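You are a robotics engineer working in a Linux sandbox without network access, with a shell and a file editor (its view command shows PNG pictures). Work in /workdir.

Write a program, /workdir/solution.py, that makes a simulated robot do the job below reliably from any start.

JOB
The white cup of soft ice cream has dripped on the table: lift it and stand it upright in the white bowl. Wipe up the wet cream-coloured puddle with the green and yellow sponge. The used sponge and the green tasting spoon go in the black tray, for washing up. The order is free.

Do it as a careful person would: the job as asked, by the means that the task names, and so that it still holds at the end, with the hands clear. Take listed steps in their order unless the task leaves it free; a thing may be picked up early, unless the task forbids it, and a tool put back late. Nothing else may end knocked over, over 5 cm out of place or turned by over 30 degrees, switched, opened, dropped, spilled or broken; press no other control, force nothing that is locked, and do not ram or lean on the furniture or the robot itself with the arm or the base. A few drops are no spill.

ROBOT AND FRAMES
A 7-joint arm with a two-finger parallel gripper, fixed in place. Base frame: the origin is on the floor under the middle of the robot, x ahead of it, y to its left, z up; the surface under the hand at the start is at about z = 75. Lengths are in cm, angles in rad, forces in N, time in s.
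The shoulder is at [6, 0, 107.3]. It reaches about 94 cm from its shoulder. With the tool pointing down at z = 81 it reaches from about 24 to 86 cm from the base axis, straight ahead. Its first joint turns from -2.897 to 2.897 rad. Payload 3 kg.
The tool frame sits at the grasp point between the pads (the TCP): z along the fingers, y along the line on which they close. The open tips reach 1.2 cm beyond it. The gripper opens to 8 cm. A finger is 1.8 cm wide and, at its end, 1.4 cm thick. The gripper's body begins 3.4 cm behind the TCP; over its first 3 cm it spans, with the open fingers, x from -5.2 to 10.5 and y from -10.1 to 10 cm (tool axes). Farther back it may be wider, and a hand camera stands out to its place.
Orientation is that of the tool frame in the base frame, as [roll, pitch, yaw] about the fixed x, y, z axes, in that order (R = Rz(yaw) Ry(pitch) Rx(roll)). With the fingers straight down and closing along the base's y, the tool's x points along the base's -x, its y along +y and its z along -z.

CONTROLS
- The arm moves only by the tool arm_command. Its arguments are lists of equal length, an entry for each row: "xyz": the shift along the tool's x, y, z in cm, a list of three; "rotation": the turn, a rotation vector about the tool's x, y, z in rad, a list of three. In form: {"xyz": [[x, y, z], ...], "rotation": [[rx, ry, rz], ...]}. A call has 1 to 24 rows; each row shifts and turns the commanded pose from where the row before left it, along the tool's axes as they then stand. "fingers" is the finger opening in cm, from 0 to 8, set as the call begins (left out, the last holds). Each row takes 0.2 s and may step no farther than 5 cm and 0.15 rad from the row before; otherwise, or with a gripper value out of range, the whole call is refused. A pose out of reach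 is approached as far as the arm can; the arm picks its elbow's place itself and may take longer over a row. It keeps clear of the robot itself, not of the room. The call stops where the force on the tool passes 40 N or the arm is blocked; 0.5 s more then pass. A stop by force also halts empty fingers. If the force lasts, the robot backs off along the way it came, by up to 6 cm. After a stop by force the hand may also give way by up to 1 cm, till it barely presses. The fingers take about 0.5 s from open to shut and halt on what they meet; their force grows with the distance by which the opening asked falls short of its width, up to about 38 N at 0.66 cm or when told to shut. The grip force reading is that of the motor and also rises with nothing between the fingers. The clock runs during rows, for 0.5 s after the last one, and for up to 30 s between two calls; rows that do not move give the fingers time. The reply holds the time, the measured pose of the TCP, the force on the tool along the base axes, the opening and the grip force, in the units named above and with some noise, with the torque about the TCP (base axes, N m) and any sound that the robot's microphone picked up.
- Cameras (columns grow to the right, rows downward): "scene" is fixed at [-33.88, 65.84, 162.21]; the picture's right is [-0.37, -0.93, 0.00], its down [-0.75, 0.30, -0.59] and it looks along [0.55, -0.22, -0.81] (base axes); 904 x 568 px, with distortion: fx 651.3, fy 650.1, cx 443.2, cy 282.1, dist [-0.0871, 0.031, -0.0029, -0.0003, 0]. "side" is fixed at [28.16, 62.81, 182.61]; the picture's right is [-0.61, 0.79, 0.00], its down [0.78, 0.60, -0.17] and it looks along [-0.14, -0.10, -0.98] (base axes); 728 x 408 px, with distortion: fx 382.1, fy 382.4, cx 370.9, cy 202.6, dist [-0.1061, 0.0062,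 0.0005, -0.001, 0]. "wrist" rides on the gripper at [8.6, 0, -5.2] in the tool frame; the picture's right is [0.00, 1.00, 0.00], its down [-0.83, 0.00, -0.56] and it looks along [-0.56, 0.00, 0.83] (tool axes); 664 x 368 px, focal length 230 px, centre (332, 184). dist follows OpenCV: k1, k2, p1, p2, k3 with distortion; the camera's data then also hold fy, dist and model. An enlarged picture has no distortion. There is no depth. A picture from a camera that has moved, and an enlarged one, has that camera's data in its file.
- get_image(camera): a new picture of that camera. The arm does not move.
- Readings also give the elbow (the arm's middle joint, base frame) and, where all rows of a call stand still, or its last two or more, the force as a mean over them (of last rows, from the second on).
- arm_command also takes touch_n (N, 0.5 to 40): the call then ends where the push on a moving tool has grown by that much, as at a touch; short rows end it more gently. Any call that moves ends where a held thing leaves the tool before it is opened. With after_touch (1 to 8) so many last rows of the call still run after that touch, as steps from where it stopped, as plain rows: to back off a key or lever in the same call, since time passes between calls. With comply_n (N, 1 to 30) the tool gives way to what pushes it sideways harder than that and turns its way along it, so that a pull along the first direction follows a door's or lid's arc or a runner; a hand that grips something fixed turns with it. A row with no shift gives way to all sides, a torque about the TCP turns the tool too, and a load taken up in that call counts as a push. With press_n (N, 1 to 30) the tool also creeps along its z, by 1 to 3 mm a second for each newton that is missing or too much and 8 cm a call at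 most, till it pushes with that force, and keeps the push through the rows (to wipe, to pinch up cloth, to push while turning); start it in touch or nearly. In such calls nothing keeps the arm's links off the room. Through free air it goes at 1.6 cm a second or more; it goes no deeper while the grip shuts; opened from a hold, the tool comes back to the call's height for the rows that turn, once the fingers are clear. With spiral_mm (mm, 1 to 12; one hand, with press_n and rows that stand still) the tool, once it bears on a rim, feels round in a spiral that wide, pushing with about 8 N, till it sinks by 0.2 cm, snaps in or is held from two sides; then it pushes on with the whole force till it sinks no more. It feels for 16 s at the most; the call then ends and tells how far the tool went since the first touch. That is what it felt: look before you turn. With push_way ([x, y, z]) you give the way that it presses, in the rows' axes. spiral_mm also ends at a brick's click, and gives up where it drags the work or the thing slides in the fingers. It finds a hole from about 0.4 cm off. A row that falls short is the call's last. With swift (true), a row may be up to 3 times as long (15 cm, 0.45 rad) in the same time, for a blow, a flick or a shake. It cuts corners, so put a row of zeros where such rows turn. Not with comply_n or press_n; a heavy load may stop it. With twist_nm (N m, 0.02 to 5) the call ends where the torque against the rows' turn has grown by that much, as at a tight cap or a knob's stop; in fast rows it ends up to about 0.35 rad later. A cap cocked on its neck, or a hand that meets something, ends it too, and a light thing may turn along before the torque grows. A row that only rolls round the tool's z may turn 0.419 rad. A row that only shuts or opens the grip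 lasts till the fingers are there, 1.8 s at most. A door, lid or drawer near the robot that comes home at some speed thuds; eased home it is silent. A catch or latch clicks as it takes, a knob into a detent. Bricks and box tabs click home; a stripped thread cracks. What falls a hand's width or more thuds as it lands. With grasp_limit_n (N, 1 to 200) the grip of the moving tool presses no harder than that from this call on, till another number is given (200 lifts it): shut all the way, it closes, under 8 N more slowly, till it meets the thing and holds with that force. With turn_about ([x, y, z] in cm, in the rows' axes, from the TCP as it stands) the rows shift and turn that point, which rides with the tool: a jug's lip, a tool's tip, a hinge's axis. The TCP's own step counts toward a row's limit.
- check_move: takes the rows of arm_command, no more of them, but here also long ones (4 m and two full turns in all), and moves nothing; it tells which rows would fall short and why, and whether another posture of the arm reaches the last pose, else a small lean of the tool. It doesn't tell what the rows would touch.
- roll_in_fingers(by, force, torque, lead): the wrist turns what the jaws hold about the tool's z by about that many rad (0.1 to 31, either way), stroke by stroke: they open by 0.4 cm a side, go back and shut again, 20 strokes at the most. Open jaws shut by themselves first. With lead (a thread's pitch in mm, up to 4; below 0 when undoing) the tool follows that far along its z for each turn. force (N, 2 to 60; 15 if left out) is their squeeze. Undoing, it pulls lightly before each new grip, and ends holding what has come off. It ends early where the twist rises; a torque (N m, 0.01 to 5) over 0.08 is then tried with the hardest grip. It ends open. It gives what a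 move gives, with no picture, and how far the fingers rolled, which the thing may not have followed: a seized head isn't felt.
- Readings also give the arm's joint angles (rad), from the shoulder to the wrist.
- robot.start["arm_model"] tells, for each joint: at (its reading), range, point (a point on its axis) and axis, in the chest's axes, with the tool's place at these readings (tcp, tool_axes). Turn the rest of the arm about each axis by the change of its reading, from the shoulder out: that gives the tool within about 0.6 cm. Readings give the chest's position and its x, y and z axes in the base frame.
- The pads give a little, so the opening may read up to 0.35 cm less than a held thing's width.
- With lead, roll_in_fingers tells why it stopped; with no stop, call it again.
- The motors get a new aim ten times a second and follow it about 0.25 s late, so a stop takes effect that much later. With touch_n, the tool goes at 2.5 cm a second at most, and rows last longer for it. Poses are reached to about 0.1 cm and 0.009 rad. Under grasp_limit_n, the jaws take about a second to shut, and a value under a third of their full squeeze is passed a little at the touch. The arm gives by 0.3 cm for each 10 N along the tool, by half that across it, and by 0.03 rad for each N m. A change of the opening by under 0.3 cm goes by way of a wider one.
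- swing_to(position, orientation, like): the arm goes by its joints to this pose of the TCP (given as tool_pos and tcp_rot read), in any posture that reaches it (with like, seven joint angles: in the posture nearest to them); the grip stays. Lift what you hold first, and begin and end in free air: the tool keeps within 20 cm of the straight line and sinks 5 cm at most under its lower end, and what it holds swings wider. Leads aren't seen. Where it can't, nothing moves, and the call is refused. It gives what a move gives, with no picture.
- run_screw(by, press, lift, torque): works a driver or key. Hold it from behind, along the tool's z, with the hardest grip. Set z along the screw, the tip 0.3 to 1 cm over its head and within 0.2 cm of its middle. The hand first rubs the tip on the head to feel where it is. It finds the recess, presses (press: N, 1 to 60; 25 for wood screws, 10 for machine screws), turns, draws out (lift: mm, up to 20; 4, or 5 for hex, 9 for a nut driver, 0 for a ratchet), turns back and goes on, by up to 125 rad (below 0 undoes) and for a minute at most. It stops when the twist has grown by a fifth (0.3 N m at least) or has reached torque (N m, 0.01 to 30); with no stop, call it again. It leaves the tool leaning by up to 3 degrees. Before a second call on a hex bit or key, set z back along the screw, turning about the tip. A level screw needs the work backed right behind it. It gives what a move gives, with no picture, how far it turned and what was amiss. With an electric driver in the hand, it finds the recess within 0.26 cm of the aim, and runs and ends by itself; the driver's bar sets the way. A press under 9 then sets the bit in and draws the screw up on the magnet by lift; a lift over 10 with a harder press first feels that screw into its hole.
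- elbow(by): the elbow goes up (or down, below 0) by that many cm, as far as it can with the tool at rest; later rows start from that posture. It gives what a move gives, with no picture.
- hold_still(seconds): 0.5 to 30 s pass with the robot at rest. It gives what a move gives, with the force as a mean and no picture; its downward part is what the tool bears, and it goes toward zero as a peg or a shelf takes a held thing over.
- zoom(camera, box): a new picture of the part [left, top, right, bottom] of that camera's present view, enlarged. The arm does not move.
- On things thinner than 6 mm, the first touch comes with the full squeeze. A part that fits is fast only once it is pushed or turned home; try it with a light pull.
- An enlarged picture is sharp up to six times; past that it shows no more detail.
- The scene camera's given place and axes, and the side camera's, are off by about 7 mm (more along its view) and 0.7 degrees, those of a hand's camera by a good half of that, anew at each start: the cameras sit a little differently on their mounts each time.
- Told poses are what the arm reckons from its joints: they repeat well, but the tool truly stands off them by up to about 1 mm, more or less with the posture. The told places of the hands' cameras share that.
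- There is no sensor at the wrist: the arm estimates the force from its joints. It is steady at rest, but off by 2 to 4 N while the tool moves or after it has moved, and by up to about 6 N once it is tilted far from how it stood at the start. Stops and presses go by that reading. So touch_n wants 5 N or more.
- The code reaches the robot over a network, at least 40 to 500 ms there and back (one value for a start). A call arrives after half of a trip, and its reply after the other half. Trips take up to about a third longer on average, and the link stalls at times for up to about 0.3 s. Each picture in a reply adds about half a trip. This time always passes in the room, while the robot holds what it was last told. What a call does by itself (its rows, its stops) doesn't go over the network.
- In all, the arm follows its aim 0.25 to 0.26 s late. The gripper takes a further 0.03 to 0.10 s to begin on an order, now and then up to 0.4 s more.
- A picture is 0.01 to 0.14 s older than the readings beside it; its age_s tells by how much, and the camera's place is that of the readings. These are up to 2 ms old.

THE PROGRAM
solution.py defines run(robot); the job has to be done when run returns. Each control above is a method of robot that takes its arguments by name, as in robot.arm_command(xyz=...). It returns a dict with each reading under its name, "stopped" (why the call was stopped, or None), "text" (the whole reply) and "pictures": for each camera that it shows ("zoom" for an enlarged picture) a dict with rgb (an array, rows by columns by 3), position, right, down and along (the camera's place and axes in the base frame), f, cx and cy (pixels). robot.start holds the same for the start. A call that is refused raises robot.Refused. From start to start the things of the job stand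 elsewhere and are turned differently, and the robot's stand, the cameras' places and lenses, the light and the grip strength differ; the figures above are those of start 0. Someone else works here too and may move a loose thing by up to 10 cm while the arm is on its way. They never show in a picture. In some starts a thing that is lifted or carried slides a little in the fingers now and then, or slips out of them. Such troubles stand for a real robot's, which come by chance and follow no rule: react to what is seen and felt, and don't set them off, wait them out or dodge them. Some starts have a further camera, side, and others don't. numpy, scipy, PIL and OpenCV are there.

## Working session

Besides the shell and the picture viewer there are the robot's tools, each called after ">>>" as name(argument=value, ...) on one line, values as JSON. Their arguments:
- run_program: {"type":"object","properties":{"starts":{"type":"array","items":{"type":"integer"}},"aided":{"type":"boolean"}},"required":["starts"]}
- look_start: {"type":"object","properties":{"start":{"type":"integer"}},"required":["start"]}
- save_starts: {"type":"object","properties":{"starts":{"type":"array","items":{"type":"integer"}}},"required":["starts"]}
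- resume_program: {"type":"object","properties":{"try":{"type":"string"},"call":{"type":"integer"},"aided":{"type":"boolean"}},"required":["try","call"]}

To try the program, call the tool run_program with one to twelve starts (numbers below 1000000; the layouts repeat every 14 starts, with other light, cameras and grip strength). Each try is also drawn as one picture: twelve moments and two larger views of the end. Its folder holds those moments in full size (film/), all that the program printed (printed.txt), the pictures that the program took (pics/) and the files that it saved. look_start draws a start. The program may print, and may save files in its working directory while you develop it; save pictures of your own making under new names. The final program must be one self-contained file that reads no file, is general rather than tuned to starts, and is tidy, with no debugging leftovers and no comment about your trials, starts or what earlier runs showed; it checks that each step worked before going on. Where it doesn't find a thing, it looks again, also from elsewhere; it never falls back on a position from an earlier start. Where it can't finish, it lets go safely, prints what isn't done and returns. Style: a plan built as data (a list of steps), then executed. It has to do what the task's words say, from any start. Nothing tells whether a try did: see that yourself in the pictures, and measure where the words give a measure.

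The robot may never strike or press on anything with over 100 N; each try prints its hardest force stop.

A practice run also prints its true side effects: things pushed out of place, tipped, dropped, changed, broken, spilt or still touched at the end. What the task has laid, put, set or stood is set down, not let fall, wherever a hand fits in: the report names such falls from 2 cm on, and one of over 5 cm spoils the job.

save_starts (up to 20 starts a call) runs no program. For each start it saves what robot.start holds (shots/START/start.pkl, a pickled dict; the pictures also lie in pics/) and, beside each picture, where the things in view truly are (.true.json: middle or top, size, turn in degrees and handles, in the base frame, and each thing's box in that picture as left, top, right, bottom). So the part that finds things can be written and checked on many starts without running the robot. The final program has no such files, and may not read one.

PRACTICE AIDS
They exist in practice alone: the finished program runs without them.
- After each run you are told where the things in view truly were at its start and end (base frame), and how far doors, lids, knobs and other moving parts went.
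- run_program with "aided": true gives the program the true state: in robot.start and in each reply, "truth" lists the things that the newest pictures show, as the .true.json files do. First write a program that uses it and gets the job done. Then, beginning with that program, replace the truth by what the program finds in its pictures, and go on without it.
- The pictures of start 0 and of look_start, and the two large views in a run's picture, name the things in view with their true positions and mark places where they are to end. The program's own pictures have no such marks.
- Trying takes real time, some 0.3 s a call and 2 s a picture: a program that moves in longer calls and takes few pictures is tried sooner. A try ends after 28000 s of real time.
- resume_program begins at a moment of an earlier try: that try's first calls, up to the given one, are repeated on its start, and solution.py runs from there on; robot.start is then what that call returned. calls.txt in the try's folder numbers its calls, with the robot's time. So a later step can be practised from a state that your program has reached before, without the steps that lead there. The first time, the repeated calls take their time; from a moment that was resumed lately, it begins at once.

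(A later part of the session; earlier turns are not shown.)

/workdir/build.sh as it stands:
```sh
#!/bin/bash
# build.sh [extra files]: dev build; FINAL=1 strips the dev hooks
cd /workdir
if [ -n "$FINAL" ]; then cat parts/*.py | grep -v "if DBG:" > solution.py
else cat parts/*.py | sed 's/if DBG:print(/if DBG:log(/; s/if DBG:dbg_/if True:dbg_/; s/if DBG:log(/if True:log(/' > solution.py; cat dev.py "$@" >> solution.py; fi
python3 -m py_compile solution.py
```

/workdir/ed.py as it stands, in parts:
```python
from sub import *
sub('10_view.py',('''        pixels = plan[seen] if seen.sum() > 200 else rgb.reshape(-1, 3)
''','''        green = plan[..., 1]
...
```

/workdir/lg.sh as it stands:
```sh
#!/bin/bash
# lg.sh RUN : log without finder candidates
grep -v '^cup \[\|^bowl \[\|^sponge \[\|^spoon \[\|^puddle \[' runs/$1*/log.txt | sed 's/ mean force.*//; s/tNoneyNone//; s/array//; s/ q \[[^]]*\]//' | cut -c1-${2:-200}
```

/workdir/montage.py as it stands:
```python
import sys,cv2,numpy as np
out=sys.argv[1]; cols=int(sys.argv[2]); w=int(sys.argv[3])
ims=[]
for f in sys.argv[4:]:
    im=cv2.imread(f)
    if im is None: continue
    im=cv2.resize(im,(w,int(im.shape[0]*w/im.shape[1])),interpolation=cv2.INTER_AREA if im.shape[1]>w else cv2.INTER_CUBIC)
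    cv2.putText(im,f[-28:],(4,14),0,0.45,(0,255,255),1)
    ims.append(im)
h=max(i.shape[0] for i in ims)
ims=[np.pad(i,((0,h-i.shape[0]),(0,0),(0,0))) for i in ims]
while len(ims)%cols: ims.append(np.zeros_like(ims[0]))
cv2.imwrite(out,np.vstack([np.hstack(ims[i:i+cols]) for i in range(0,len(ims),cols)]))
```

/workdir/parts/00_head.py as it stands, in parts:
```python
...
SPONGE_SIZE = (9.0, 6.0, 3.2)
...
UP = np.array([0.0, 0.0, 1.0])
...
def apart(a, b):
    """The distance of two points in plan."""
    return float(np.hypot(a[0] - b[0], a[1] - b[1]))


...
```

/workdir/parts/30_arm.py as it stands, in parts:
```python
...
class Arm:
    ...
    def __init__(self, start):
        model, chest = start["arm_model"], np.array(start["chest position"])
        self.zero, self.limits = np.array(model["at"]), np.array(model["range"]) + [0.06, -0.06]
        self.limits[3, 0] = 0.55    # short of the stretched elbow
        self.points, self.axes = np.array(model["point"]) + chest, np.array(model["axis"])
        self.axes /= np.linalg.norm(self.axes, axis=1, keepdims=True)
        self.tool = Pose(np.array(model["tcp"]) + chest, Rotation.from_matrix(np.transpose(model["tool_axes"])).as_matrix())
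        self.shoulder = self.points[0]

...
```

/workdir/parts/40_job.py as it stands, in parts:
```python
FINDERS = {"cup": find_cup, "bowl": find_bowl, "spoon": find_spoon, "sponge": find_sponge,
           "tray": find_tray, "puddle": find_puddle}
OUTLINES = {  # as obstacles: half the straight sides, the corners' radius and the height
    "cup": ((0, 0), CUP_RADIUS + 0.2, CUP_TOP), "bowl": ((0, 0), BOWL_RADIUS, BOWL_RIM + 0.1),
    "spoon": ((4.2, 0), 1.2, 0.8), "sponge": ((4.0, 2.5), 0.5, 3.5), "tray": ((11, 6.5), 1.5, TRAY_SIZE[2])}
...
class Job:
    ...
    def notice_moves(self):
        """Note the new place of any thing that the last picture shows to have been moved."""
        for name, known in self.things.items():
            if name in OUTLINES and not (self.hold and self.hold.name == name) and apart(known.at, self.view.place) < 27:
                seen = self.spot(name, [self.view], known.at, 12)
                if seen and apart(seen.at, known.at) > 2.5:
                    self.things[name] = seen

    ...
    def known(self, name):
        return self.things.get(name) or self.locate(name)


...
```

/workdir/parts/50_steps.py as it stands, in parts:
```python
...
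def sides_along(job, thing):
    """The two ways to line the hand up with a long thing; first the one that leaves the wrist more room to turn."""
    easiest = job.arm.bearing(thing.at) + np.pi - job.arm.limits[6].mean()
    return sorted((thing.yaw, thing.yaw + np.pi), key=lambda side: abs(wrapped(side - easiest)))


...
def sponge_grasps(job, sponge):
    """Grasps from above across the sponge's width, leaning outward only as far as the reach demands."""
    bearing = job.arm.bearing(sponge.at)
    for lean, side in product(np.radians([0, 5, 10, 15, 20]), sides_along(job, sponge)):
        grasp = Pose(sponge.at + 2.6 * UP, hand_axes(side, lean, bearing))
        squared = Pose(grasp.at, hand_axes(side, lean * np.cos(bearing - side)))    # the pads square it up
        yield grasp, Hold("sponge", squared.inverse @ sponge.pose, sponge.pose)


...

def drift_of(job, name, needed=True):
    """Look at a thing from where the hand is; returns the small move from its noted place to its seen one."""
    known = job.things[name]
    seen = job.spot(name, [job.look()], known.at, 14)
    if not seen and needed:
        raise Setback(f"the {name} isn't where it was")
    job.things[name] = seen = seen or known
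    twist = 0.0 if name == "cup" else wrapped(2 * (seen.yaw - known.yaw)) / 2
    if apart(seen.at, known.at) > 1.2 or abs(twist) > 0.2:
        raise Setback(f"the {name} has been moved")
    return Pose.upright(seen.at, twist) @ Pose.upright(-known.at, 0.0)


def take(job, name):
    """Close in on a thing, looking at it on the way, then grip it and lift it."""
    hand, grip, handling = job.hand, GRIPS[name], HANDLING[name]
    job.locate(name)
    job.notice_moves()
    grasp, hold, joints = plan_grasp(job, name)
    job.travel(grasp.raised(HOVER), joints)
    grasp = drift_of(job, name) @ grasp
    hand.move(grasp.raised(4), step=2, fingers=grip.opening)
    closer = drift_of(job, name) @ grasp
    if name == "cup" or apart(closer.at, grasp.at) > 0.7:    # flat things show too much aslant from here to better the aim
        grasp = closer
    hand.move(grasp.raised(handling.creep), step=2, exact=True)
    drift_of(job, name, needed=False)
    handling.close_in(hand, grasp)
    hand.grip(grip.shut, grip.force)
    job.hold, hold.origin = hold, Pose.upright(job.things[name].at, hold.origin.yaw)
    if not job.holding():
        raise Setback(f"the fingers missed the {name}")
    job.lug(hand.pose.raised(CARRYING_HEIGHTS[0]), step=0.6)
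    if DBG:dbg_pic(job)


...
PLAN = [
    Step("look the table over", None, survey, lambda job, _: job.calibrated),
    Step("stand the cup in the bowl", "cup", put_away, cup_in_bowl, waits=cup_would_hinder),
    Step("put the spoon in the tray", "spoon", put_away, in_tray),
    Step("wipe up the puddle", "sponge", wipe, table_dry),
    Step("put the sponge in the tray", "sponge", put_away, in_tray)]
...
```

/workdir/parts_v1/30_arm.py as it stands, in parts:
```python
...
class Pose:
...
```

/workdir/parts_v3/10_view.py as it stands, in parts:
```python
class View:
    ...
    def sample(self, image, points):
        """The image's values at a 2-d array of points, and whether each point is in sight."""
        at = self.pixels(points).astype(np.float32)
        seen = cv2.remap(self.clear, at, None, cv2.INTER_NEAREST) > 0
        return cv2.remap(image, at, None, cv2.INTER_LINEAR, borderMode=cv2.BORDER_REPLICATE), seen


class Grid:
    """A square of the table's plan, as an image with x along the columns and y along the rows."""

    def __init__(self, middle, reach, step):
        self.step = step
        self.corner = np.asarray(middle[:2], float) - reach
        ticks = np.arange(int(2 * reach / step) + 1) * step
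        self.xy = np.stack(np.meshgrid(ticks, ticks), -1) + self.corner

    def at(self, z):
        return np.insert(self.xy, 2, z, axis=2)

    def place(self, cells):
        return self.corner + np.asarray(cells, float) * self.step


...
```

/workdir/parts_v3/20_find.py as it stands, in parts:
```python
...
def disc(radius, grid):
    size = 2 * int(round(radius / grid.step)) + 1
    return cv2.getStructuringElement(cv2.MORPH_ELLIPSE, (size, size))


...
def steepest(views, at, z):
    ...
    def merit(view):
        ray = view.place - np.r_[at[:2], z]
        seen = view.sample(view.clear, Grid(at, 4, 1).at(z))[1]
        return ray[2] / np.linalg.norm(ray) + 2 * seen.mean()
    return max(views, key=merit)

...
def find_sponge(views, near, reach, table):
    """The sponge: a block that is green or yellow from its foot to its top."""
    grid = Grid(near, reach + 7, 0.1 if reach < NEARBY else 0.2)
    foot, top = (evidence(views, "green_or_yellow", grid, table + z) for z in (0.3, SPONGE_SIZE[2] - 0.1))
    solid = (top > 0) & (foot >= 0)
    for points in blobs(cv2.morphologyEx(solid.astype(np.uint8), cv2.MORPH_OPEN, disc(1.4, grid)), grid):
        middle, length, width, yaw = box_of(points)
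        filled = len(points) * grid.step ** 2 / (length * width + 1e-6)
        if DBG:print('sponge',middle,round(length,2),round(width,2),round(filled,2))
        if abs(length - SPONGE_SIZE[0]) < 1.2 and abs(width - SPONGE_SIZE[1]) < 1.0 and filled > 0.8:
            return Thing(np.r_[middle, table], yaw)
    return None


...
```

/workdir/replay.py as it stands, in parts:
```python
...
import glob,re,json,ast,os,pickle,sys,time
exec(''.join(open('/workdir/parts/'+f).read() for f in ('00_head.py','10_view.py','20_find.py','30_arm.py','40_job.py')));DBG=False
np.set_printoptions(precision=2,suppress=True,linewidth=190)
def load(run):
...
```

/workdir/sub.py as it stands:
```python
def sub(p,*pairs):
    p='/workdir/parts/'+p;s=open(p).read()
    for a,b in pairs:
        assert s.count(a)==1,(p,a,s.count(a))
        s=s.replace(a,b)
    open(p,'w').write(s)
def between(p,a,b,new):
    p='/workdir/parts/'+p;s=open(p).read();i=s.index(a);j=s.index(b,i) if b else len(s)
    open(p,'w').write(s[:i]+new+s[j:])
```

>>> run_program(starts=[27,29,36], aided=true)

```text
start 27: the program ran to its end; ended at 534 s after 400 calls; force stops 0; side effects: none; picture: runs/014_start27/film.png
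truly, at the start (base frame, cm): small white ice cream cup middle [20.8, 56.5, 80.4], turned -32.0 degrees; sundae bowl middle [50.9, 72.2, 77.3], turned 172.0 degrees; tasting spoon middle [44.7, 36.7, 75.2], turned -67.0 degrees; serving tray middle [13.2, 42.1, 75.8], turned -91.0 degrees; sponge middle [13.8, 68.6, 76.6]; grey data lead middle [-14.5, 47.1, 75.2]; data lead plug middle [-11.4, 77.2, 75.3], turned 105.0 degrees; data lead plug middle [-30.1, 74.4, 75.3], turned 130.0 degrees
truly, at the end (base frame, cm): small white ice cream cup middle [51.3, 71.8, 81.1], turned -81.0 degrees; sundae bowl middle [50.9, 72.2, 77.3], turned 172.0 degrees; tasting spoon middle [21.1, 42.0, 75.6], turned -90.0 degrees; serving tray middle [13.2, 42.1, 75.8], turned -91.0 degrees; sponge middle [16.8, 46.6, 77.7]; grey data lead middle [-14.5, 47.1, 75.2]
Setback in 'put the spoon in the tray': injected drop
Setback in 'put the spoon in the tray': injected drop
Setback in 'wipe up the puddle': injected drop
Setback in 'wipe up the puddle': no grasp of the sponge will do
Setback in 'wipe up the puddle': no grasp of the sponge will do
Setback in 'put the sponge in the tray': no grasp of the sponge will do
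Setback in 'put the sponge in the tray': no grasp of the sponge will do
Setback in 'put the sponge in the tray': no grasp of the sponge will do
Setback in 'put the sponge in the tray': injected drop
Setback in 'put the sponge in the tray': the sponge is nowhere to be seen
Setback in 'put the sponge in the tray': the sponge is nowhere to be seen
Setback in 'put the sponge in the tray': the sponge is nowhere to be seen
Setback in 'put the sponge in the tray': the sponge is nowhere to be seen
Setback in 'put the sponge in the tray': the sponge is nowhere to be seen
Setback in 'put the sponge in the tray': the sponge is nowhere to be seen
Setback in 'put the sponge in the tray': the sponge is nowhere to be seen
Setback in 'put the sponge in the tray': the sponge is nowhere to be seen
Setback in 'put the sponge in the tray': the sponge is nowhere to be seen
Setback in 'put the sponge in the tray': the sponge is nowhere to be seen
Not done: put the sponge in the tray

start 29: the program ran to its end; ended at 275 s after 173 calls; force stops 0; side effects: none; picture: runs/014_start29/film.png
truly, at the start (base frame, cm): small white ice cream cup middle [39.5, 49.6, 80.4], turned 73.0 degrees; sundae bowl middle [37.8, 83.0, 77.3], turned 26.0 degrees; tasting spoon middle [47.0, 50.2, 75.2], turned -95.0 degrees; serving tray middle [18.7, 48.8, 75.8], turned -88.0 degrees; sponge middle [4.4, 74.7, 76.6]; grey data lead middle [-19.5, 47.1, 75.2]
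truly, at the end (base frame, cm): small white ice cream cup middle [37.7, 83.0, 81.1], turned 106.0 degrees; sundae bowl middle [37.8, 83.0, 77.3], turned 26.0 degrees; tasting spoon middle [26.2, 49.0, 75.6], turned -88.0 degrees; serving tray middle [18.7, 48.8, 75.8], turned -88.0 degrees; sponge middle [17.7, 48.7, 77.0]; grey data lead middle [-19.5, 47.1, 75.2]
Setback in 'put the spoon in the tray': no grasp of the spoon will do
Setback in 'put the spoon in the tray': no grasp of the spoon will do
Setback in 'put the spoon in the tray': no grasp of the spoon will do
Setback in 'wipe up the puddle': injected drop
Setback in 'put the spoon in the tray': injected drop
The job is done.

start 36: the program ran to its end; ended at 353 s after 204 calls; force stops 0; side effects: none; picture: runs/014_start36/film.png
truly, at the start (base frame, cm): small white ice cream cup middle [41.7, 64.4, 80.4], turned -180.0 degrees; sundae bowl middle [37.1, 75.4, 77.3], turned -90.0 degrees; tasting spoon middle [44.8, 47.5, 75.2], turned -63.0 degrees; serving tray middle [18.7, 38.7, 75.8], turned -66.0 degrees; sponge middle [21.3, 79.3, 76.6]; upper right head knob middle [64.3, -3.9, 103.8], turned to 0.0 degrees (shut 0.0, open 180.0); lower right head knob middle [64.3, -3.9, 94.7], turned to 0.0 degrees (shut 0.0, open 180.0); twist lever middle [75.7, 1.5, 111.0], turned to -0.0 degrees (shut 0.0, open 40.0); chocolate lever middle [82.0, 1.5, 111.0], turned to -0.0 degrees (shut 0.0, open 40.0)
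truly, at the end (base frame, cm): small white ice cream cup middle [37.2, 75.4, 81.1], turned -163.0 degrees; sundae bowl middle [37.1, 75.4, 77.3], turned -90.0 degrees; tasting spoon middle [21.6, 48.6, 75.6], turned -66.0 degrees; serving tray middle [14.7, 45.6, 75.8], turned -66.0 degrees; sponge middle [13.7, 45.2, 77.0]; grey data lead middle [-19.5, 47.1, 75.2]
truly, parts that move: upper right head knob turns from 0 (shut) to 180 (open) degrees: 0 at the start, 0 to 0 on the way, 0 at the end; lower right head knob turns from 0 (shut) to 180 (open) degrees: 0 at the start, 0 to 0 on the way, 0 at the end; twist lever turns from 0 (shut) to 40 (open) degrees: -0 at the start, -0 to -0 on the way, -0 at the end; chocolate lever turns from 0 (shut) to 40 (open) degrees: -0 at the start, -0 to -0 on the way, -0 at the end
Setback in 'put the spoon in the tray': injected drop
Setback in 'put the spoon in the tray': injected drop
Setback in 'wipe up the puddle': injected drop
Setback in 'wipe up the puddle': the arm fell short of its goal
The job is done.
```

```bash
cd /workdir && ./lg.sh 014_start36 200 | grep -n "tray\[\|SETBACK\|INJECT\|=====\|FOUND tray" | cut -c1-210 | head -40; echo; ./lg.sh 014_start36 330 | grep -B7 "SETBACK the arm fell"; echo; grep -n -A22 "INJECT drop sponge" runs/014_start27/log.txt | grep -v ' bowl \[\|-cup \[\|-bowl \[' | sed 's/ q \[[^]]*\]//; s/ mean force.*//' | cut -c1-190 | head -50
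```

```text
1:===== look the table over None
7:FOUND tray 1 (([18.83, 39.18, 75.  ]), 24, 0.0) 
8:  4.6 [27.3, 48.55, 108.0] F [-0.7, 0.0, 0.4] o 8.0 0.0 {'fingers': 8.0}  cup[41.7, 64.4, 80.4]t0y-180.0 bowl[37.1, 75.4, 77.3]t0y-90.0 spoon[44.8, 47.5, 75.2]t0y-63.0 tray[18.7, 38.7, 75.8]t0y-66.0 s
20:FOUND tray 5 (([18.72, 38.53, 75.  ]), 25, 0.0) err +0.02 -0.17
24:===== put the spoon in the tray None
27:FOUND tray 1 (([18.78, 38.59, 75.  ]), 25, 0.0) err +0.08 -0.11
44:INJECT drop spoon
47:SETBACK injected drop
53:FOUND tray 1 (([18.66, 38.65, 75.  ]), 24, 0.0) err -0.04 -0.05
59:FOUND tray 1 (([20.62, 42.53, 75.  ]), 133, 0.0) err +1.92 +3.83
62: 66.3 [35.64, 44.62, 80.22] F [-1.0, 1.3, 1.4] o 3.0 0.1 {'fingers': 3.0}  tray[16.7, 42.2, 75.8]t0y-66.0
64: 67.8 [35.73, 44.54, 76.68] F [-0.8, 1.5, 1.7] o 3.0 0.1   tray[14.7, 45.6, 75.8]t0y-66.0
71:INJECT drop spoon
74:SETBACK injected drop
80:FOUND tray 1 (([14.68, 45.47, 75.  ]), 25, 0.0) err -0.02 -0.13
83:FOUND tray 1 (([14.74, 45.53, 75.  ]), 24, 0.0) err +0.04 -0.07
88:FOUND tray 1 (([14.72, 45.51, 75.  ]), 24, 0.0) err +0.02 -0.09
101:FOUND tray 1 (([14.58, 45.49, 75.  ]), 24, 0.0) err -0.12 -0.11
110:FOUND tray 1 (([14.68, 45.47, 75.  ]), 24, 0.0) err -0.02 -0.13
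112:===== wipe up the puddle None
128:INJECT drop sponge
131:SETBACK injected drop
142:FOUND tray 1 None 
158:FOUND tray 1 (([14.6 , 45.21, 75.  ]), 24, 0.0) err -0.10 -0.39
161:SETBACK the arm fell short of its goal
177:FOUND tray 1 None 
193:FOUND tray 1 (([14.54, 45.33, 75.  ]), 24, 0.0) err -0.16 -0.27
206:===== put the sponge in the tray None
209:FOUND tray 1 (([14.76, 45.31, 75.  ]), 25, 0.0) err +0.06 -0.29
218:FOUND tray 1 (([14.74, 45.53, 75.  ]), 25, 0.0) err +0.04 -0.07
220:===== look the table over True
221:===== stand the cup in the bowl None
251:===== put the spoon in the tray True
254:FOUND tray 1 (([14.74, 45.41, 75.  ]), 25, 0.0) err +0.04 -0.19
256:===== wipe up the puddle True
259:===== put the sponge in the tray True
262:FOUND tray 1 (([14.8 , 45.47, 75.  ]), 25, 0.0) err +0.10 -0.13
264:===== look the table over True
265:===== stand the cup in the bowl True
269:===== put the spoon in the tray True

FOUND cup 1 None 
FOUND bowl 1 (([37.07, 75.35, 75.  ]), 0, 5.56) err -0.03 -0.05
FOUND spoon 1 (([21.6 , 48.42, 75.4 ]), -67, 0.0) err +0.00 -0.18
tray [14.6  45.21] 1.07 0.59 0.91 0.91
FOUND tray 1 (([14.6 , 45.21, 75.  ]), 24, 0.0) err -0.10 -0.39
194.1 [27.67, 62.28, 85.21] F [-0.8, 1.5, -0.6] o 2.71 12.6   sponge[27.7, 62.2, 83.8][82.5, 82.7, 82.6, 82.8]
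196.4 [27.78, 62.03, 84.35] F [0.2, 0.4, 1.4] o 2.6 12.9   sponge[27.8, 62.0, 82.8][81.4, 81.7, 81.7, 81.9] out of reach, approached as far as the arm can: row 3 (row 3: joint 7 at its end (1 is at the shoulder); short by 0.2 cm and 0.052 rad)
SETBACK the arm fell short of its goal

188:INJECT drop sponge
189-149.7 [24.2, 67.2, 89.4] F [-0.4, -0.2, -1.1] o 8.0 0.1 {'fingers': 8.0, 'grasp_limit_n': 200}  sponge[24.4, 67.0, 76.6]tNoneyNone[75.3, 75.3, 75.3, 75.3]
190-154.0 [24.21, 67.2, 89.4] F [0.3, 0.6, -1.2] o 0.0 17.9 {'fingers': 0.0, 'grasp_limit_n': 15} 
191-SETBACK injected drop
192-155.8 [24.2, 67.2, 89.4] F [-0.1, 0.1, -1.3] o 0.0 18.3  
193-157.7 [24.2, 67.2, 89.4] F [-0.4, 0.2, -1.3] o 7.99 0.1 {'fingers': 8.0, 'grasp_limit_n': 200} 
194-159.4 [24.2, 67.15, 99.38] F [-0.9, 0.5, -2.5] o 7.99 0.0  
195-161.6 [20.61, 65.19, 94.84] F [1.0, 1.1, -0.6] o 7.99 0.1 swing 
196-sponge [24.45 67.09] 9.62 6.65 0.95
197-FOUND sponge 1 (array([24.45, 67.09, 75.  ]), 154, 0.0) err +0.05 +0.09
200-FOUND cup 1 (array([20.87, 56.6 , 75.  ]), 180, 3.56) err +0.07 +0.10
201-FOUND spoon 1 None 
202-sponge [24.45 67.1 ] 9.61 6.65 0.95
203-FOUND sponge 1 (array([24.45, 67.1 , 75.  ]), 154, 0.0) err +0.05 +0.10
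204-SETBACK no grasp of the sponge will do
205-163.8 [20.61, 65.19, 94.83] F [1.4, 0.9, -0.2] o 7.99 0.0  
206-164.7 [20.76, 65.03, 94.83] F [1.3, 0.8, -0.1] o 7.99 0.1  
207-sponge [24.46 67.1 ] 9.63 6.65 0.96
208-FOUND sponge 1 (array([24.46, 67.1 , 75.  ]), 154, 0.0) err +0.06 +0.10
--
425:INJECT drop sponge
426-308.0 [16.84, 47.08, 87.08] F [0.1, 0.6, -1.9] o 7.99 0.1 {'fingers': 8.0, 'grasp_limit_n': 200}  sponge[16.8, 46.6, 77.7]tNoneyNone[78.2, 77.1, 77.2, 78.2]
427-312.5 [16.84, 47.08, 87.08] F [-0.2, 0.6, -1.6] o 0.0 21.6 {'fingers': 0.0, 'grasp_limit_n': 15} 
428-SETBACK injected drop
429-314.3 [16.84, 47.08, 87.08] F [-0.3, 0.6, -1.7] o 0.0 21.9  
430-316.1 [16.84, 47.08, 87.08] F [0.0, 0.7, -1.7] o 7.99 0.0 {'fingers': 8.0, 'grasp_limit_n': 200} 
431-317.8 [16.83, 46.99, 97.12] F [-0.8, -0.7, -2.0] o 7.99 0.0  
432-320.5 [9.86, 39.82, 94.87] F [0.7, 1.6, -0.3] o 7.99 0.1 swing 
433-tray [13.41 42.13] 0.93 1.08 0.74 0.74
434-FOUND tray 1 (array([13.41, 42.13, 75.  ]), -1, 0.0) err +0.21 +0.03
435-322.3 [13.29, 44.92, 94.83] F [0.0, -0.2, -1.0] o 7.99 0.1 swing 
436-sponge [17.44 46.43] 9.7 8.0 0.87
437-FOUND sponge 1 None 
438-sponge [15.89 45.81] 10.4 7.0 0.93
439-FOUND sponge 1 None 
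440-sponge [18.39 48.51] 5.4 5.2 0.83
441-FOUND sponge 1 None 
442-324.9 [24.96, 52.08, 107.89] F [-1.0, -0.1, -1.7] o 7.99 0.1 swing 
443-sponge [16.94 46.4 ] 9.99 7.75 0.89
444-FOUND sponge 1 None 
445-327.2 [31.97, 68.66, 107.87] F [-0.2, -1.0, -1.4] o 7.99 0.1 swing 
446-sponge [16.49 46.11] 9.4 7.0 0.86
447-FOUND sponge 1 None 
```

View /workdir/runs/014_start27/film.png

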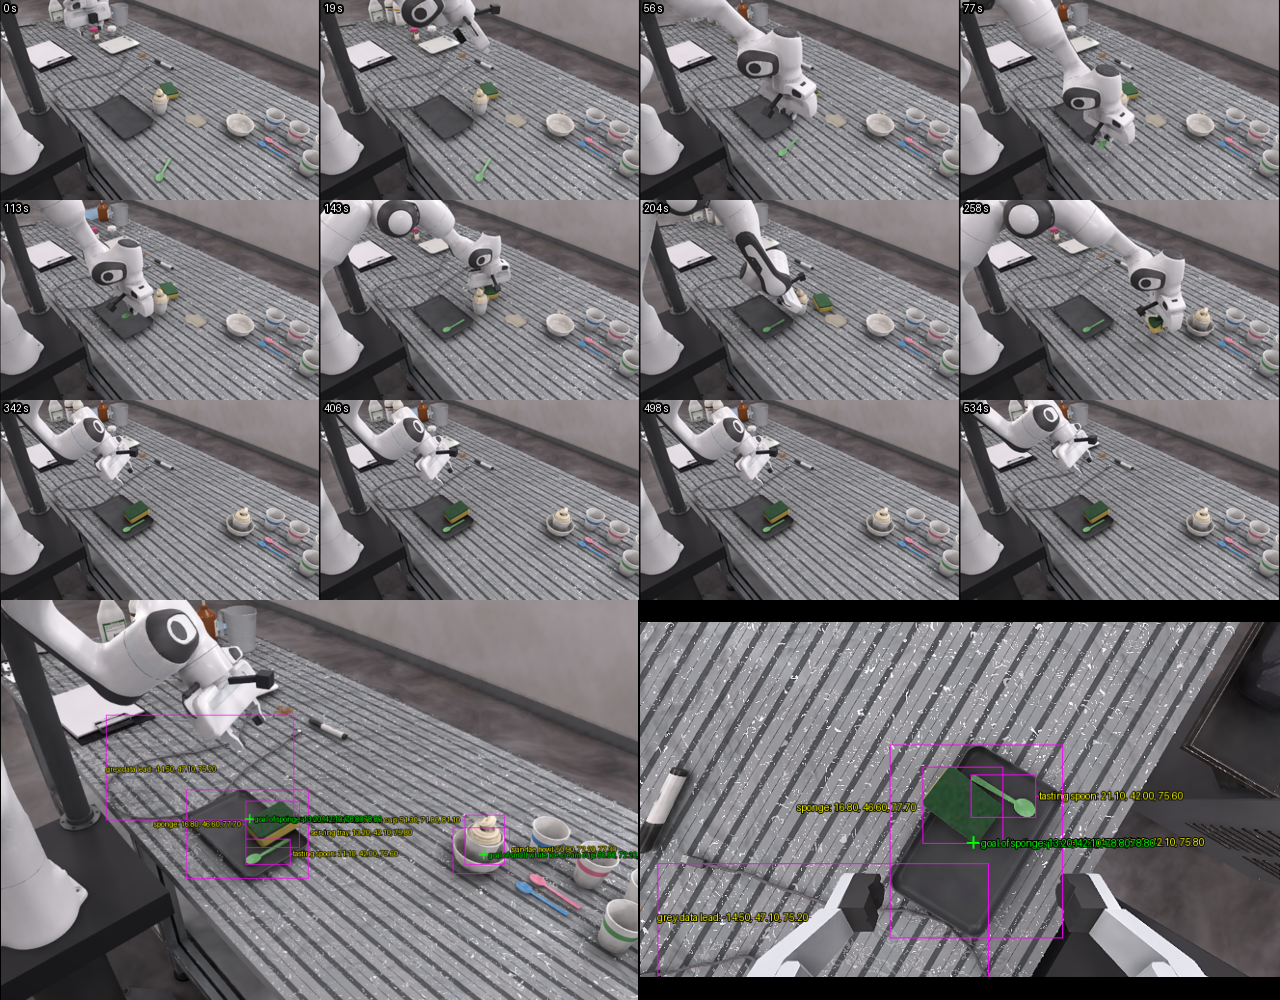

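```bash
cd /workdir && cat > e1.py <<'EOF'
from sub import *
sub('20_find.py',
('''"""The sponge: a block that is green or yellow from its foot to its top."""''','''"""The sponge: a block that is green or yellow from its foot to its top; it looks larger if it lies aslant."""'''),
("disc(1.4, grid)), grid):","disc(2.0, grid)), grid):"),
("if abs(length - SPONGE_SIZE[0]) < 1.2 and abs(width - SPONGE_SIZE[1]) < 1.0 and filled > 0.8:",
 "if -1.2 < length - SPONGE_SIZE[0] < 1.8 and -1.0 < width - SPONGE_SIZE[1] < 2.0 and filled > 0.8:"))
sub('10_view.py',
('''class Grid:
''','''    def share_in_sight(self, at, reach, z):
        """The share of a level square around a place that is in sight."""
        return self.sample(self.clear, Grid(at, reach, reach / 4).at(z))[1].mean()


class Grid:
'''),
("borderMode=cv2.BORDER_REPLICATE), seen\n\n\n    def share","borderMode=cv2.BORDER_REPLICATE), seen\n\n    def share"))
sub('20_find.py',
('''        seen = view.sample(view.clear, Grid(at, 4, 1).at(z))[1]
        return ray[2] / np.linalg.norm(ray) + 2 * seen.mean()
''','''        return ray[2] / np.linalg.norm(ray) + 2 * view.share_in_sight(at, 4, z)
'''))
sub('40_job.py',
('''                if seen and apart(seen.at, known.at) > 2.5:
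''','''                (half, _), radius, height = OUTLINES[name]
                if (seen and apart(seen.at, known.at) > 2.5
                        and self.view.share_in_sight(seen.at, 0.8 * (half + radius), self.table + height) > 0.8):
'''))
sub('30_arm.py',
('''        self.zero, self.limits = np.array(model["at"]), np.array(model["range"]) + [0.06, -0.06]
''','''        self.zero, self.limits = np.array(model["at"]), np.array(model["range"]) + [0.08, -0.08]
        self.limits[6] += [0.1, -0.1]    # the last joint's course is the least sure
'''))
sub('50_steps.py',
('''    for lean, side in product(np.radians([0, 5, 10, 15, 20]), sides_along(job, sponge)):
        grasp = Pose(sponge.at + 2.6 * UP,''','''    for height, lean, side in product((2.6, 3.2), np.radians([0, 5, 10, 15, 20]), sides_along(job, sponge)):
        grasp = Pose(sponge.at + height * UP,'''))
EOF
python3 e1.py && ./build.sh && python3 mkds.py $(cd runs; ls -d 014_*) && python3 t_any.py sponge 2>&1 | cut -c1-200 | tail -40
```

```text
744
011_start1 138 None 0.73 h 29 d 20 cupin [17.9 48.6] ['[18.  49.5] 7.8 6.6 0.81'] [0.1 0.9]
011_start3 150 None 0.96 h 8 d 9 cupin [ 6.6 40.5] ['[ 7.25 40.3 ] 8.5 6.6 0.82'] [ 0.65 -0.2 ]
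009_start8 18 None 0.63 h 28 d 16  [21.3 79.3] ['[22.3  78.15] 7.0 4.9 0.82'] None
009_start8 127 None 0.86 h 7 d 8 cupin [21.3 79.3] ['[21.7 79.6] 8.6 7.0 0.81'] [0.4 0.3]
013_start18 52 None 0.73 h 43 d 20 cupin [10.5 76.4] ['[11.95 76.3 ] 7.0 5.59 0.8'] None
013_start19 68 spoon 0.61 h 15 d 15 cupin [10.3 76. ] ['[ 8.7 74.8] 6.79 5.8 0.85'] None
013_start22 17 None 0.71 h 29 d 16  [21.3 79.3] ['[21.11 78.79] 9.67 5.51 0.81'] [-0.19 -0.51]
013_start23 35 cup 0.86 h 22 d 13  [ 6.2 82. ] ['[ 5.65 82.18] 8.87 6.63 0.8'] [-0.55  0.18]
014_start27 229 None 1.0 h 29 d 5 cupin [16.8 46.6] ['[17.41 46.52] 10.02 7.68 0.89'] [ 0.61 -0.08]
014_start27 231 None 1.0 h 29 d 1 cupin [16.8 46.6] ['[17.4  46.43] 9.7 7.96 0.85'] [ 0.6  -0.17]
014_start27 239 None 1.0 h 42 d 15 cupin [16.8 46.6] ['[17.43 46.37] 9.69 8.11 0.89'] None
014_start27 245 None 1.0 h 29 d 1 cupin [16.8 46.6] ['[17.38 46.43] 9.68 7.93 0.85'] [ 0.58 -0.17]
014_start27 338 None 1.0 h 29 d 1 cupin [16.8 46.6] ['[17.38 46.46] 9.76 7.87 0.86'] [ 0.58 -0.14]
014_start27 430 None 1.0 h 42 d 15 cupin [16.8 46.6] ['[17.43 46.4 ] 9.7 8.16 0.89'] None
175 170 [0.18 0.33 0.91]
```

```bash
cd /workdir && cat > e1.py <<'EOF'
from sub import *
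sub('20_find.py',("disc(2.0, grid)), grid):","disc(1.4, grid)), grid):"),("width - SPONGE_SIZE[1] < 2.0","width - SPONGE_SIZE[1] < 2.3"))
EOF
python3 e1.py && python3 t_any.py sponge 2>&1 | cut -c1-200 | tail -20; awk '$2>316 && $2<321' runs/014_start27/calls.txt; cat > inj2.py <<'EOF'

PLAN[:]=[PLAN[0],PLAN[2],PLAN[4]]
FINDERS.pop('puddle')
_run=run
def run(robot):
    S=pickle.load(open('/workdir/shots/13/start.pkl','rb'))
    for k in('arm_model','pictures'):robot.start.setdefault(k,S[k])
    PLAN[1],PLAN[2]=PLAN[2],PLAN[1]
    _run(robot)
EOF
./build.sh inj2.py
```

```text
011_start1 138 None 0.73 h 29 d 20 cupin [17.9 48.6] ['[18.06 49.29] 8.17 6.65 0.8'] [0.16 0.69]
011_start3 150 None 0.96 h 8 d 9 cupin [ 6.6 40.5] ['[ 7.03 40.1 ] 8.77 6.61 0.83'] [ 0.43 -0.4 ]
009_start8 18 None 0.63 h 28 d 16  [21.3 79.3] ['[21.36 77.94] 10.26 5.67 0.7'] None
013_start18 52 None 0.73 h 43 d 20 cupin [10.5 76.4] ['[10.97 77.07] 9.9 5.87 0.75'] None
013_start19 68 spoon 0.61 h 15 d 15 cupin [10.3 76. ] ['[ 8.88 74.97] 6.74 6.23 0.85'] None
013_start23 35 cup 0.86 h 22 d 13  [ 6.2 82. ] ['[ 6.04 81.88] 9.87 6.62 0.79'] None
014_start27 229 None 1.0 h 29 d 5 cupin [16.8 46.6] ['[17.42 46.52] 10.02 7.73 0.9'] [ 0.62 -0.08]
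014_start27 231 None 1.0 h 29 d 1 cupin [16.8 46.6] ['[17.42 46.44] 9.71 8.0 0.87'] [ 0.62 -0.16]
014_start27 239 None 1.0 h 42 d 15 cupin [16.8 46.6] ['[17.42 46.37] 9.69 8.21 0.9'] [ 0.62 -0.23]
014_start27 241 None 1.0 h 42 d 10 cupin [16.8 46.6] ['[17.25 46.57] 10.02 7.79 0.86'] [ 0.45 -0.03]
014_start27 245 None 1.0 h 29 d 1 cupin [16.8 46.6] ['[17.4  46.44] 9.72 7.97 0.87'] [ 0.6  -0.16]
014_start27 338 None 1.0 h 29 d 1 cupin [16.8 46.6] ['[17.4  46.45] 9.76 7.91 0.88'] [ 0.6  -0.15]
014_start27 408 None 1.0 h 42 d 14 cupin [16.8 46.6] ['[17.26 46.53] 10.03 8.11 0.84'] [ 0.46 -0.07]
014_start27 430 None 1.0 h 42 d 15 cupin [16.8 46.6] ['[17.4  46.39] 9.71 8.2 0.9'] [ 0.6  -0.21]
175 171 [0.18 0.37 0.71]
190 316.1 s arm_command
191 317.8 s arm_command
192 320.5 s swing_to
193 320.7 s get_image
```

>>> resume_program(try="014_start27", call=191, aided=true)

```text
start 27: the program crashed; ended at 355 s after 24 calls; force stops 0; side effects: none; picture: runs/015_start27/film.png
truly, at the start (base frame, cm): small white ice cream cup middle [20.8, 56.5, 80.4], turned -32.0 degrees; sundae bowl middle [50.9, 72.2, 77.3], turned 172.0 degrees; tasting spoon middle [44.7, 36.7, 75.2], turned -67.0 degrees; serving tray middle [13.2, 42.1, 75.8], turned -91.0 degrees; sponge middle [13.8, 68.6, 76.6]; grey data lead middle [-14.5, 47.1, 75.2]; data lead plug middle [-11.4, 77.2, 75.3], turned 105.0 degrees; data lead plug middle [-30.1, 74.4, 75.3], turned 130.0 degrees
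truly, at the end (base frame, cm): small white ice cream cup middle [51.3, 71.8, 81.1], turned -81.0 degrees; sundae bowl middle [50.9, 72.2, 77.3], turned 172.0 degrees; tasting spoon middle [21.1, 42.0, 75.6], turned -90.0 degrees; serving tray middle [13.2, 42.1, 75.8], turned -91.0 degrees; sponge middle [16.8, 46.6, 77.7]; grey data lead middle [-14.5, 47.1, 75.2]; data lead plug middle [-11.4, 77.2, 75.3], turned 105.0 degrees
Setback in 'put the sponge in the tray': the sponge isn't where it was
Traceback (most recent call last):
  File "solution.py", line 1354, in attempt
    step.do(job, step.thing)
    ~~~~~~~^^^^^^^^^^^^^^^^^
  File "solution.py", line 1215, in put_away
    take(job, name)
    ~~~~^^^^^^^^^^^
  File "solution.py", line 1143, in take
    grasp = drift_of(job, name) @ grasp
            ~~~~~~~~^^^^^^^^^^^
  File "solution.py", line 1128, in drift_of
    raise Setback(f"the {name} isn't where it was")
<run_path>.Setback: the sponge isn't where it was

During handling of the above exception, another exception occurred:

Traceback (most recent call last):
  File "solution.py", line 1418, in run
    _run(robot)
    ~~~~^^^^^^^
  File "solution.py", line 1378, in run
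    holds[step] = any(attempt(job, step) for _ in range(ATTEMPTS))
                  ~~~^^^^^^^^^^^^^^^^^^^^^^^^^^^^^^^^^^^^^^^^^^^^^
  File "solution.py", line 1378, in <genexpr>
    holds[step] = any(attempt(job, step) for _ in range(ATTEMPTS))
                      ~~~~~~~^^^^^^^^^^^
  File "solution.py", line 1359, in attempt
    if True:dbg_pic(job)
            ~~~~~~~^^^^^
  File "solution.py", line 1404, in dbg_pic
    h=job.hand;wrist and h.look();v=View(h.robot.start['pictures']['scene']);u=v.pixels(h.pose.at+[0,0,1])
                                         ~~~~~~~~~~~~~~~~~~~~~~~~~^^^^^^^^^
KeyError: 'scene'
```

```bash
cd /workdir && grep -v '^cup \[\|^bowl \[' runs/015_start27/log.txt | sed 's/ q \[[^]]*\]//' | cut -c1-150 | tail -16; python3 montage.py v/m.png 2 664 $(ls runs/015_start27/pics/*wrist.png | tail -2)
```

```text
349.6 [9.74, 39.65, 94.83] F [-0.3, 1.4, 0.4] o 7.99 0.1 swing 
tray [13.36 42.22] 0.91 1.09 0.74 0.73
FOUND tray 1 (array([13.36, 42.22, 74.99]), 0, 0.0) err +0.16 +0.12
351.4 [13.12, 44.61, 94.81] F [-2.6, -0.4, -1.3] o 7.99 0.0 swing 
sponge [17.4  46.41] 9.67 7.94 0.88
FOUND sponge 1 (array([17.4 , 46.41, 75.39]), 84, 0.0) err +0.60 -0.19
spoon [21.2  39.33] 7.76 [2.96 1.21] 2.96
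FOUND spoon 1 None 
sponge [17.42 46.42] 9.69 8.0 0.87
FOUND sponge 1 (array([17.42, 46.42, 75.39]), 85, 0.0) err +0.62 -0.18
tray [13.34 42.08] 0.81 1.02 0.73 0.72
FOUND tray 1 (array([13.34, 42.08, 74.99]), -1, 0.0) err +0.14 -0.02
354.5 [17.4, 46.44, 87.99] F [-1.5, -0.1, -0.7] o 7.99 0.2 swing 
sponge [16.88 47.4 ] 10.85 7.25 0.91
FOUND sponge 1 None 
SETBACK the sponge isn't where it was
```

View /workdir/v/m.png

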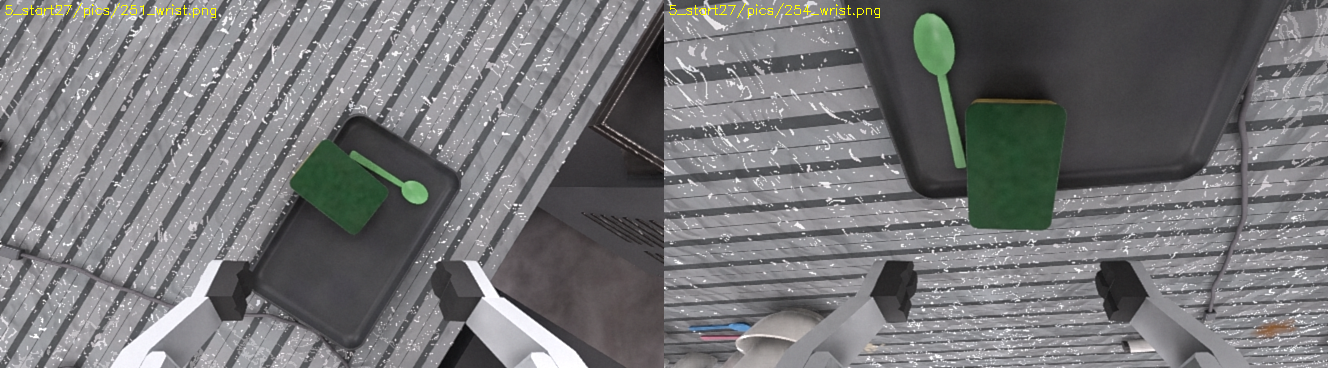

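```bash
cd /workdir && cat > e1.py <<'EOF'
from sub import *
sub('20_find.py',("length - SPONGE_SIZE[0] < 1.8","length - SPONGE_SIZE[0] < 2.3"))
sub('50_steps.py',
("def drift_of(job, name, needed=True):","def drift_of(job, name, needed=False):"),
("    if apart(seen.at, known.at) > 1.2 or abs(twist) > 0.2:","    if apart(seen.at, known.at) > (2.2 if name == \"sponge\" else 1.2) or abs(twist) > 0.2:"),
('''    grasp = drift_of(job, name) @ grasp
''','''    tall = name == "cup"    # a blind grasp would knock it over; flat things show too much aslant from close by
    grasp = drift_of(job, name, needed=tall) @ grasp
'''),
('''    closer = drift_of(job, name) @ grasp
    if name == "cup" or apart(closer.at, grasp.at) > 0.7:    # flat things show too much aslant from here to better the aim
''','''    closer = drift_of(job, name, needed=tall) @ grasp
    if tall or apart(closer.at, grasp.at) > 0.7:
'''),
("    drift_of(job, name, needed=False)\n","    drift_of(job, name)\n"))
EOF
python3 e1.py && sed -i "s/for k in('arm_model','pictures'):robot.start.setdefault(k,S\[k\])/robot.start.setdefault('arm_model',S['arm_model']);robot.start['pictures']={**S['pictures'],**robot.start.get('pictures',{})}/" inj2.py && ./build.sh inj2.py
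```

```text
(no output)
```

>>> resume_program(try="014_start27", call=191, aided=true)

```text
start 27: the program ran to its end; ended at 426 s after 74 calls; force stops 0; side effects: none; picture: runs/016_start27/film.png
truly, at the start (base frame, cm): small white ice cream cup middle [20.8, 56.5, 80.4], turned -32.0 degrees; sundae bowl middle [50.9, 72.2, 77.3], turned 172.0 degrees; tasting spoon middle [44.7, 36.7, 75.2], turned -67.0 degrees; serving tray middle [13.2, 42.1, 75.8], turned -91.0 degrees; sponge middle [13.8, 68.6, 76.6]; grey data lead middle [-14.5, 47.1, 75.2]; data lead plug middle [-11.4, 77.2, 75.3], turned 105.0 degrees; data lead plug middle [-30.1, 74.4, 75.3], turned 130.0 degrees
truly, at the end (base frame, cm): small white ice cream cup middle [51.3, 71.8, 81.1], turned -81.0 degrees; sundae bowl middle [50.9, 72.2, 77.3], turned 172.0 degrees; tasting spoon middle [21.0, 42.2, 75.6], turned -90.0 degrees; serving tray middle [13.2, 42.1, 75.8], turned -91.0 degrees; sponge middle [12.3, 41.3, 77.0]; grey data lead middle [-14.5, 47.1, 75.2]
The job is done.
```

```bash
cd /workdir && ./lg.sh 016_start27 200 | sed -n '/put the sponge/,$p' | grep -v '^tray' | head -50
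```

```text
===== put the sponge in the tray None
350.8 [9.71, 39.67, 94.82] F [1.0, 0.7, -1.2] o 7.99 0.1 swing 
FOUND tray 1 (([13.34, 42.1 , 74.99]), -1, 0.0) err +0.14 -0.00
352.6 [13.5, 44.61, 94.81] F [0.5, -1.3, -0.7] o 7.99 0.0 swing 
FOUND sponge 1 (([17.42, 46.4 , 75.39]), 85, 0.0) err +0.62 -0.20
FOUND spoon 1 None 
FOUND sponge 1 (([17.4 , 46.4 , 75.39]), 84, 0.0) err +0.60 -0.20
FOUND tray 1 (([13.32, 42.08, 74.99]), -1, 0.0) err +0.12 -0.02
355.7 [17.43, 46.34, 87.99] F [-0.8, 1.2, -3.3] o 7.99 0.2 swing 
FOUND sponge 1 (([16.85, 47.39, 75.39]), 87, 0.0) err +0.05 +0.79
357.6 [16.83, 47.47, 81.96] F [-0.4, 0.6, -1.0] o 7.99 0.1 {'fingers': 8.0} 
FOUND sponge 1 None 
359.1 [16.86, 47.34, 78.81] F [0.6, 0.8, 0.0] o 7.99 0.2  
FOUND sponge 1 None 
361.0 [16.9, 47.37, 78.01] F [1.0, 0.5, 1.6] o 7.99 0.1 {'touch_n': 5} 
364.9 [16.9, 47.37, 77.98] F [1.4, 0.2, 0.6] o 3.2 10.1 {'fingers': 0.0, 'grasp_limit_n': 15}  sponge[16.9, 46.6, 77.8][78.3, 77.1, 77.2, 78.4]
367.1 [16.95, 47.33, 82.71] F [-1.4, -0.5, -2.5] o 2.81 13.0   sponge[16.9, 46.5, 82.6][83.1, 81.9, 81.9, 83.2]
369.3 [12.3, 42.11, 85.52] F [-0.1, 1.2, -1.7] o 2.81 13.1   sponge[12.3, 41.4, 85.4][85.9, 85.5, 84.7, 86.0]
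FOUND tray 1 (([13.42, 41.64, 74.99]), 1, 0.0) err +0.22 -0.46
371.2 [12.34, 42.15, 82.26] F [-0.1, -0.2, -0.4] o 2.81 12.6   sponge[12.4, 41.4, 82.2][82.7, 82.2, 81.5, 82.7]
372.1 [12.34, 42.16, 82.29] F [-0.1, 0.1, -0.6] o 2.81 12.7  
375.2 [12.3, 42.16, 78.82] F [-0.5, -0.5, -0.3] o 2.81 12.7 {'touch_n': 5}  sponge[12.3, 41.4, 78.7][79.2, 78.7, 78.0, 79.3]
380.7 [12.37, 42.18, 77.11] F [0.5, 0.2, 0.3] o 2.81 13.4 {'touch_n': 5}  sponge[12.4, 41.4, 77.2][78.2, 76.9, 76.2, 78.2] stopped in row 24: the force on the tool changed by as much as was asked; the
382.6 [12.35, 42.15, 77.03] F [0.1, -0.3, -1.1] o 7.96 0.0 {'fingers': 8.0, 'grasp_limit_n': 200}  sponge[12.3, 41.3, 77.0][75.7, 78.3, 78.3, 78.3]
384.7 [12.32, 42.11, 88.75] F [-0.4, -0.9, -3.7] o 7.96 0.1  
387.1 [9.89, 39.75, 94.8] F [2.2, -1.0, -0.6] o 7.96 0.1 swing 
FOUND tray 1 (([13.4 , 42.16, 74.99]), 0, 0.0) err +0.20 +0.06
FOUND sponge 1 (([12.41, 41.38, 75.39]), 86, 0.0) err +0.11 +0.08
===== put the spoon in the tray None
388.7 [9.97, 39.85, 94.89] F [-0.3, -1.9, -0.5] o 7.96 0.0  
FOUND tray 1 (([13.46, 42.22, 74.99]), 0, 0.0) err +0.26 +0.12
390.4 [17.24, 40.33, 94.85] F [-1.4, -0.1, -0.3] o 7.96 0.0 swing 
FOUND spoon 1 (([21.17, 42.  , 75.39]), -90, 0.0) err +0.07 -0.00
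FOUND spoon 1 (([21.17, 42.  , 75.39]), -90, 0.0) err +0.07 -0.00
FOUND sponge 1 (([12.43, 41.36, 75.39]), 86, 0.0) err +0.13 +0.06
FOUND tray 1 (([13.32, 42.2 , 74.99]), 0, 0.0) err +0.12 +0.10
393.6 [21.21, 41.76, 86.55] F [-1.8, 0.3, -1.2] o 7.96 0.1 swing 
FOUND spoon 1 (([21.06, 42.16, 75.39]), -90, 0.0) err -0.04 +0.16
395.2 [21.05, 41.78, 80.59] F [0.4, -2.0, -0.4] o 2.96 0.1 {'fingers': 3.0} 
FOUND spoon 1 (([21.04, 42.2 , 75.39]), -90, 0.0) err -0.06 +0.20
396.7 [21.09, 41.86, 77.08] F [-1.7, 0.7, -1.0] o 2.96 0.1  
FOUND spoon 1 (([21.01, 42.2 , 75.39]), -90, 0.0) err -0.09 +0.20
399.8 [21.05, 41.89, 76.67] F [-0.7, -0.9, 0.1] o 2.96 0.0 {'touch_n': 5}  stopped in row 11: the force on the tool changed by as much as was asked; the commanded pose now lies on the row's line, as f
400.7 [21.06, 41.89, 76.81] F [-0.7, -0.7, -1.7] o 2.96 0.1  
403.0 [21.07, 41.88, 76.74] F [0.0, -1.1, -1.9] o 0.63 23.6 {'fingers': 0.0, 'grasp_limit_n': 20}  spoon[21.1, 42.0, 75.7]t0y-90.0
405.3 [21.09, 41.89, 81.48] F [-0.3, 0.5, -4.4] o 0.63 23.9   spoon[21.2, 42.0, 80.4]t0y-90.0
406.7 [20.94, 41.94, 84.09] F [-0.1, -1.3, -3.3] o 0.63 23.9   spoon[21.0, 42.0, 83.0]t0y-90.0
FOUND tray 1 (([13.24, 42.18, 74.99]), -2, 0.0) err +0.04 +0.08
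408.6 [20.93, 41.91, 80.89] F [0.4, -0.2, -0.1] o 0.63 23.6   spoon[21.0, 42.0, 79.8]t0y-90.0
409.5 [20.92, 41.91, 80.89] F [0.0, 0.1, -0.3] o 0.63 23.8   spoon[21.0, 42.0, 79.8]t1y-90.0
```

```bash
cd /workdir && FINAL=1 ./build.sh && wc -l solution.py && awk 'length>120{print FILENAME":"FNR": "length}' parts/*.py | while read l; do f=${l%%:*}; n=$(echo $l | cut -d: -f2); t=$(sed -n ${n}p $f); case "$t" in *DBG*) ;; *) echo "$l $t";; esac; done; python3 -m pyflakes solution.py 2>&1 | head; grep -n "DBG\|open(\|truth\|dbg" solution.py; python3 - <<'EOF'
import ast,re
s=open('/workdir/solution.py').read();t=ast.parse(s)
names=[n.name for n in ast.walk(t) if isinstance(n,(ast.FunctionDef,ast.ClassDef))]+[x.id for n in t.body if isinstance(n,ast.Assign) for tg in n.targets for x in ast.walk(tg) if isinstance(x,ast.Name)]+[a.asname or a.name for n in t.body if isinstance(n,(ast.Import,ast.ImportFrom)) for a in n.names]
print([n for n in names if len(re.findall(r'\b'+n+r'\b',s))<2])
for f in ast.walk(t):
    if isinstance(f,ast.FunctionDef):
        st={x.id for x in ast.walk(f) if isinstance(x,ast.Name) and isinstance(x.ctx,ast.Store)}|{a.arg for a in f.args.args};ld={x.id for x in ast.walk(f) if isinstance(x,ast.Name) and isinstance(x.ctx,ast.Load)}
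        if st-ld-{'_','self'}:print(f.name,st-ld)
EOF
tail -c 200 solution.py | cat -A | tail -5; grep -n -B3 "^def hand_axes\|^class View\|^FINDERS\|^def cup_grasps" solution.py | cut -c1-60
```

```text
1370 solution.py
parts/20_find.py:37: 122     return np.hypot(along, across) - size[0] / 2 if yaw is None else np.maximum(along - size[0] / 2, across - size[1] / 2)
parts/30_arm.py:13: 121 HAND_BODY = np.vstack([block((-5.2, 5.2), (-10.2, 10.2), (PALM - 5, PALM)), block((5.2, 11), (-3, 3), (PALM - 4, PALM))])
parts/30_arm.py:42: 124         self.tool = Pose(np.array(model["tcp"]) + chest, Rotation.from_matrix(np.transpose(model["tool_axes"])).as_matrix())
parts/40_job.py:58: 127         standing = [(thing, OUTLINES[name]) for name, thing in self.things.items() if name in OUTLINES and name not in without]
parts/40_job.py:176: 121             if name in OUTLINES and not (self.hold and self.hold.name == name) and apart(known.at, self.view.place) < 27:
parts/50_steps.py:9: 122         hold = Hold("cup", grasp.inverse @ Pose.upright(cup.at, bearing + offset), Pose.upright(cup.at, bearing + offset))
python3.13: No module named pyflakes
['__matmul__', 'inward']
green_or_yellow {'red'}
  if job.hold:$
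            let_go(job)$
        job.rise(25)$
    undone = [step.words for step in PLAN if not holds[step]]$
    print("Not done: " + "; ".join(undone) if undone else "The job is done.")$
125-                for k in range(1, count + 1)]
126-
127-
128:class View:
--
566-    return [Thing(np.r_[at, table], 0.0, CUP_RADIUS + 0.
567-
568-
569:def hand_axes(side, tilt=0.0, towards=None):
--
751-        return View(picture, self.camera_fix, [*own, *hi
752-
753-
754:FINDERS = {"cup": find_cup, "bowl": find_bowl, "spoon": 
--
998-    job.others = find_others(views, job.middle, 45, job.
999-
1000-
1001:def cup_grasps(job, cup):
```

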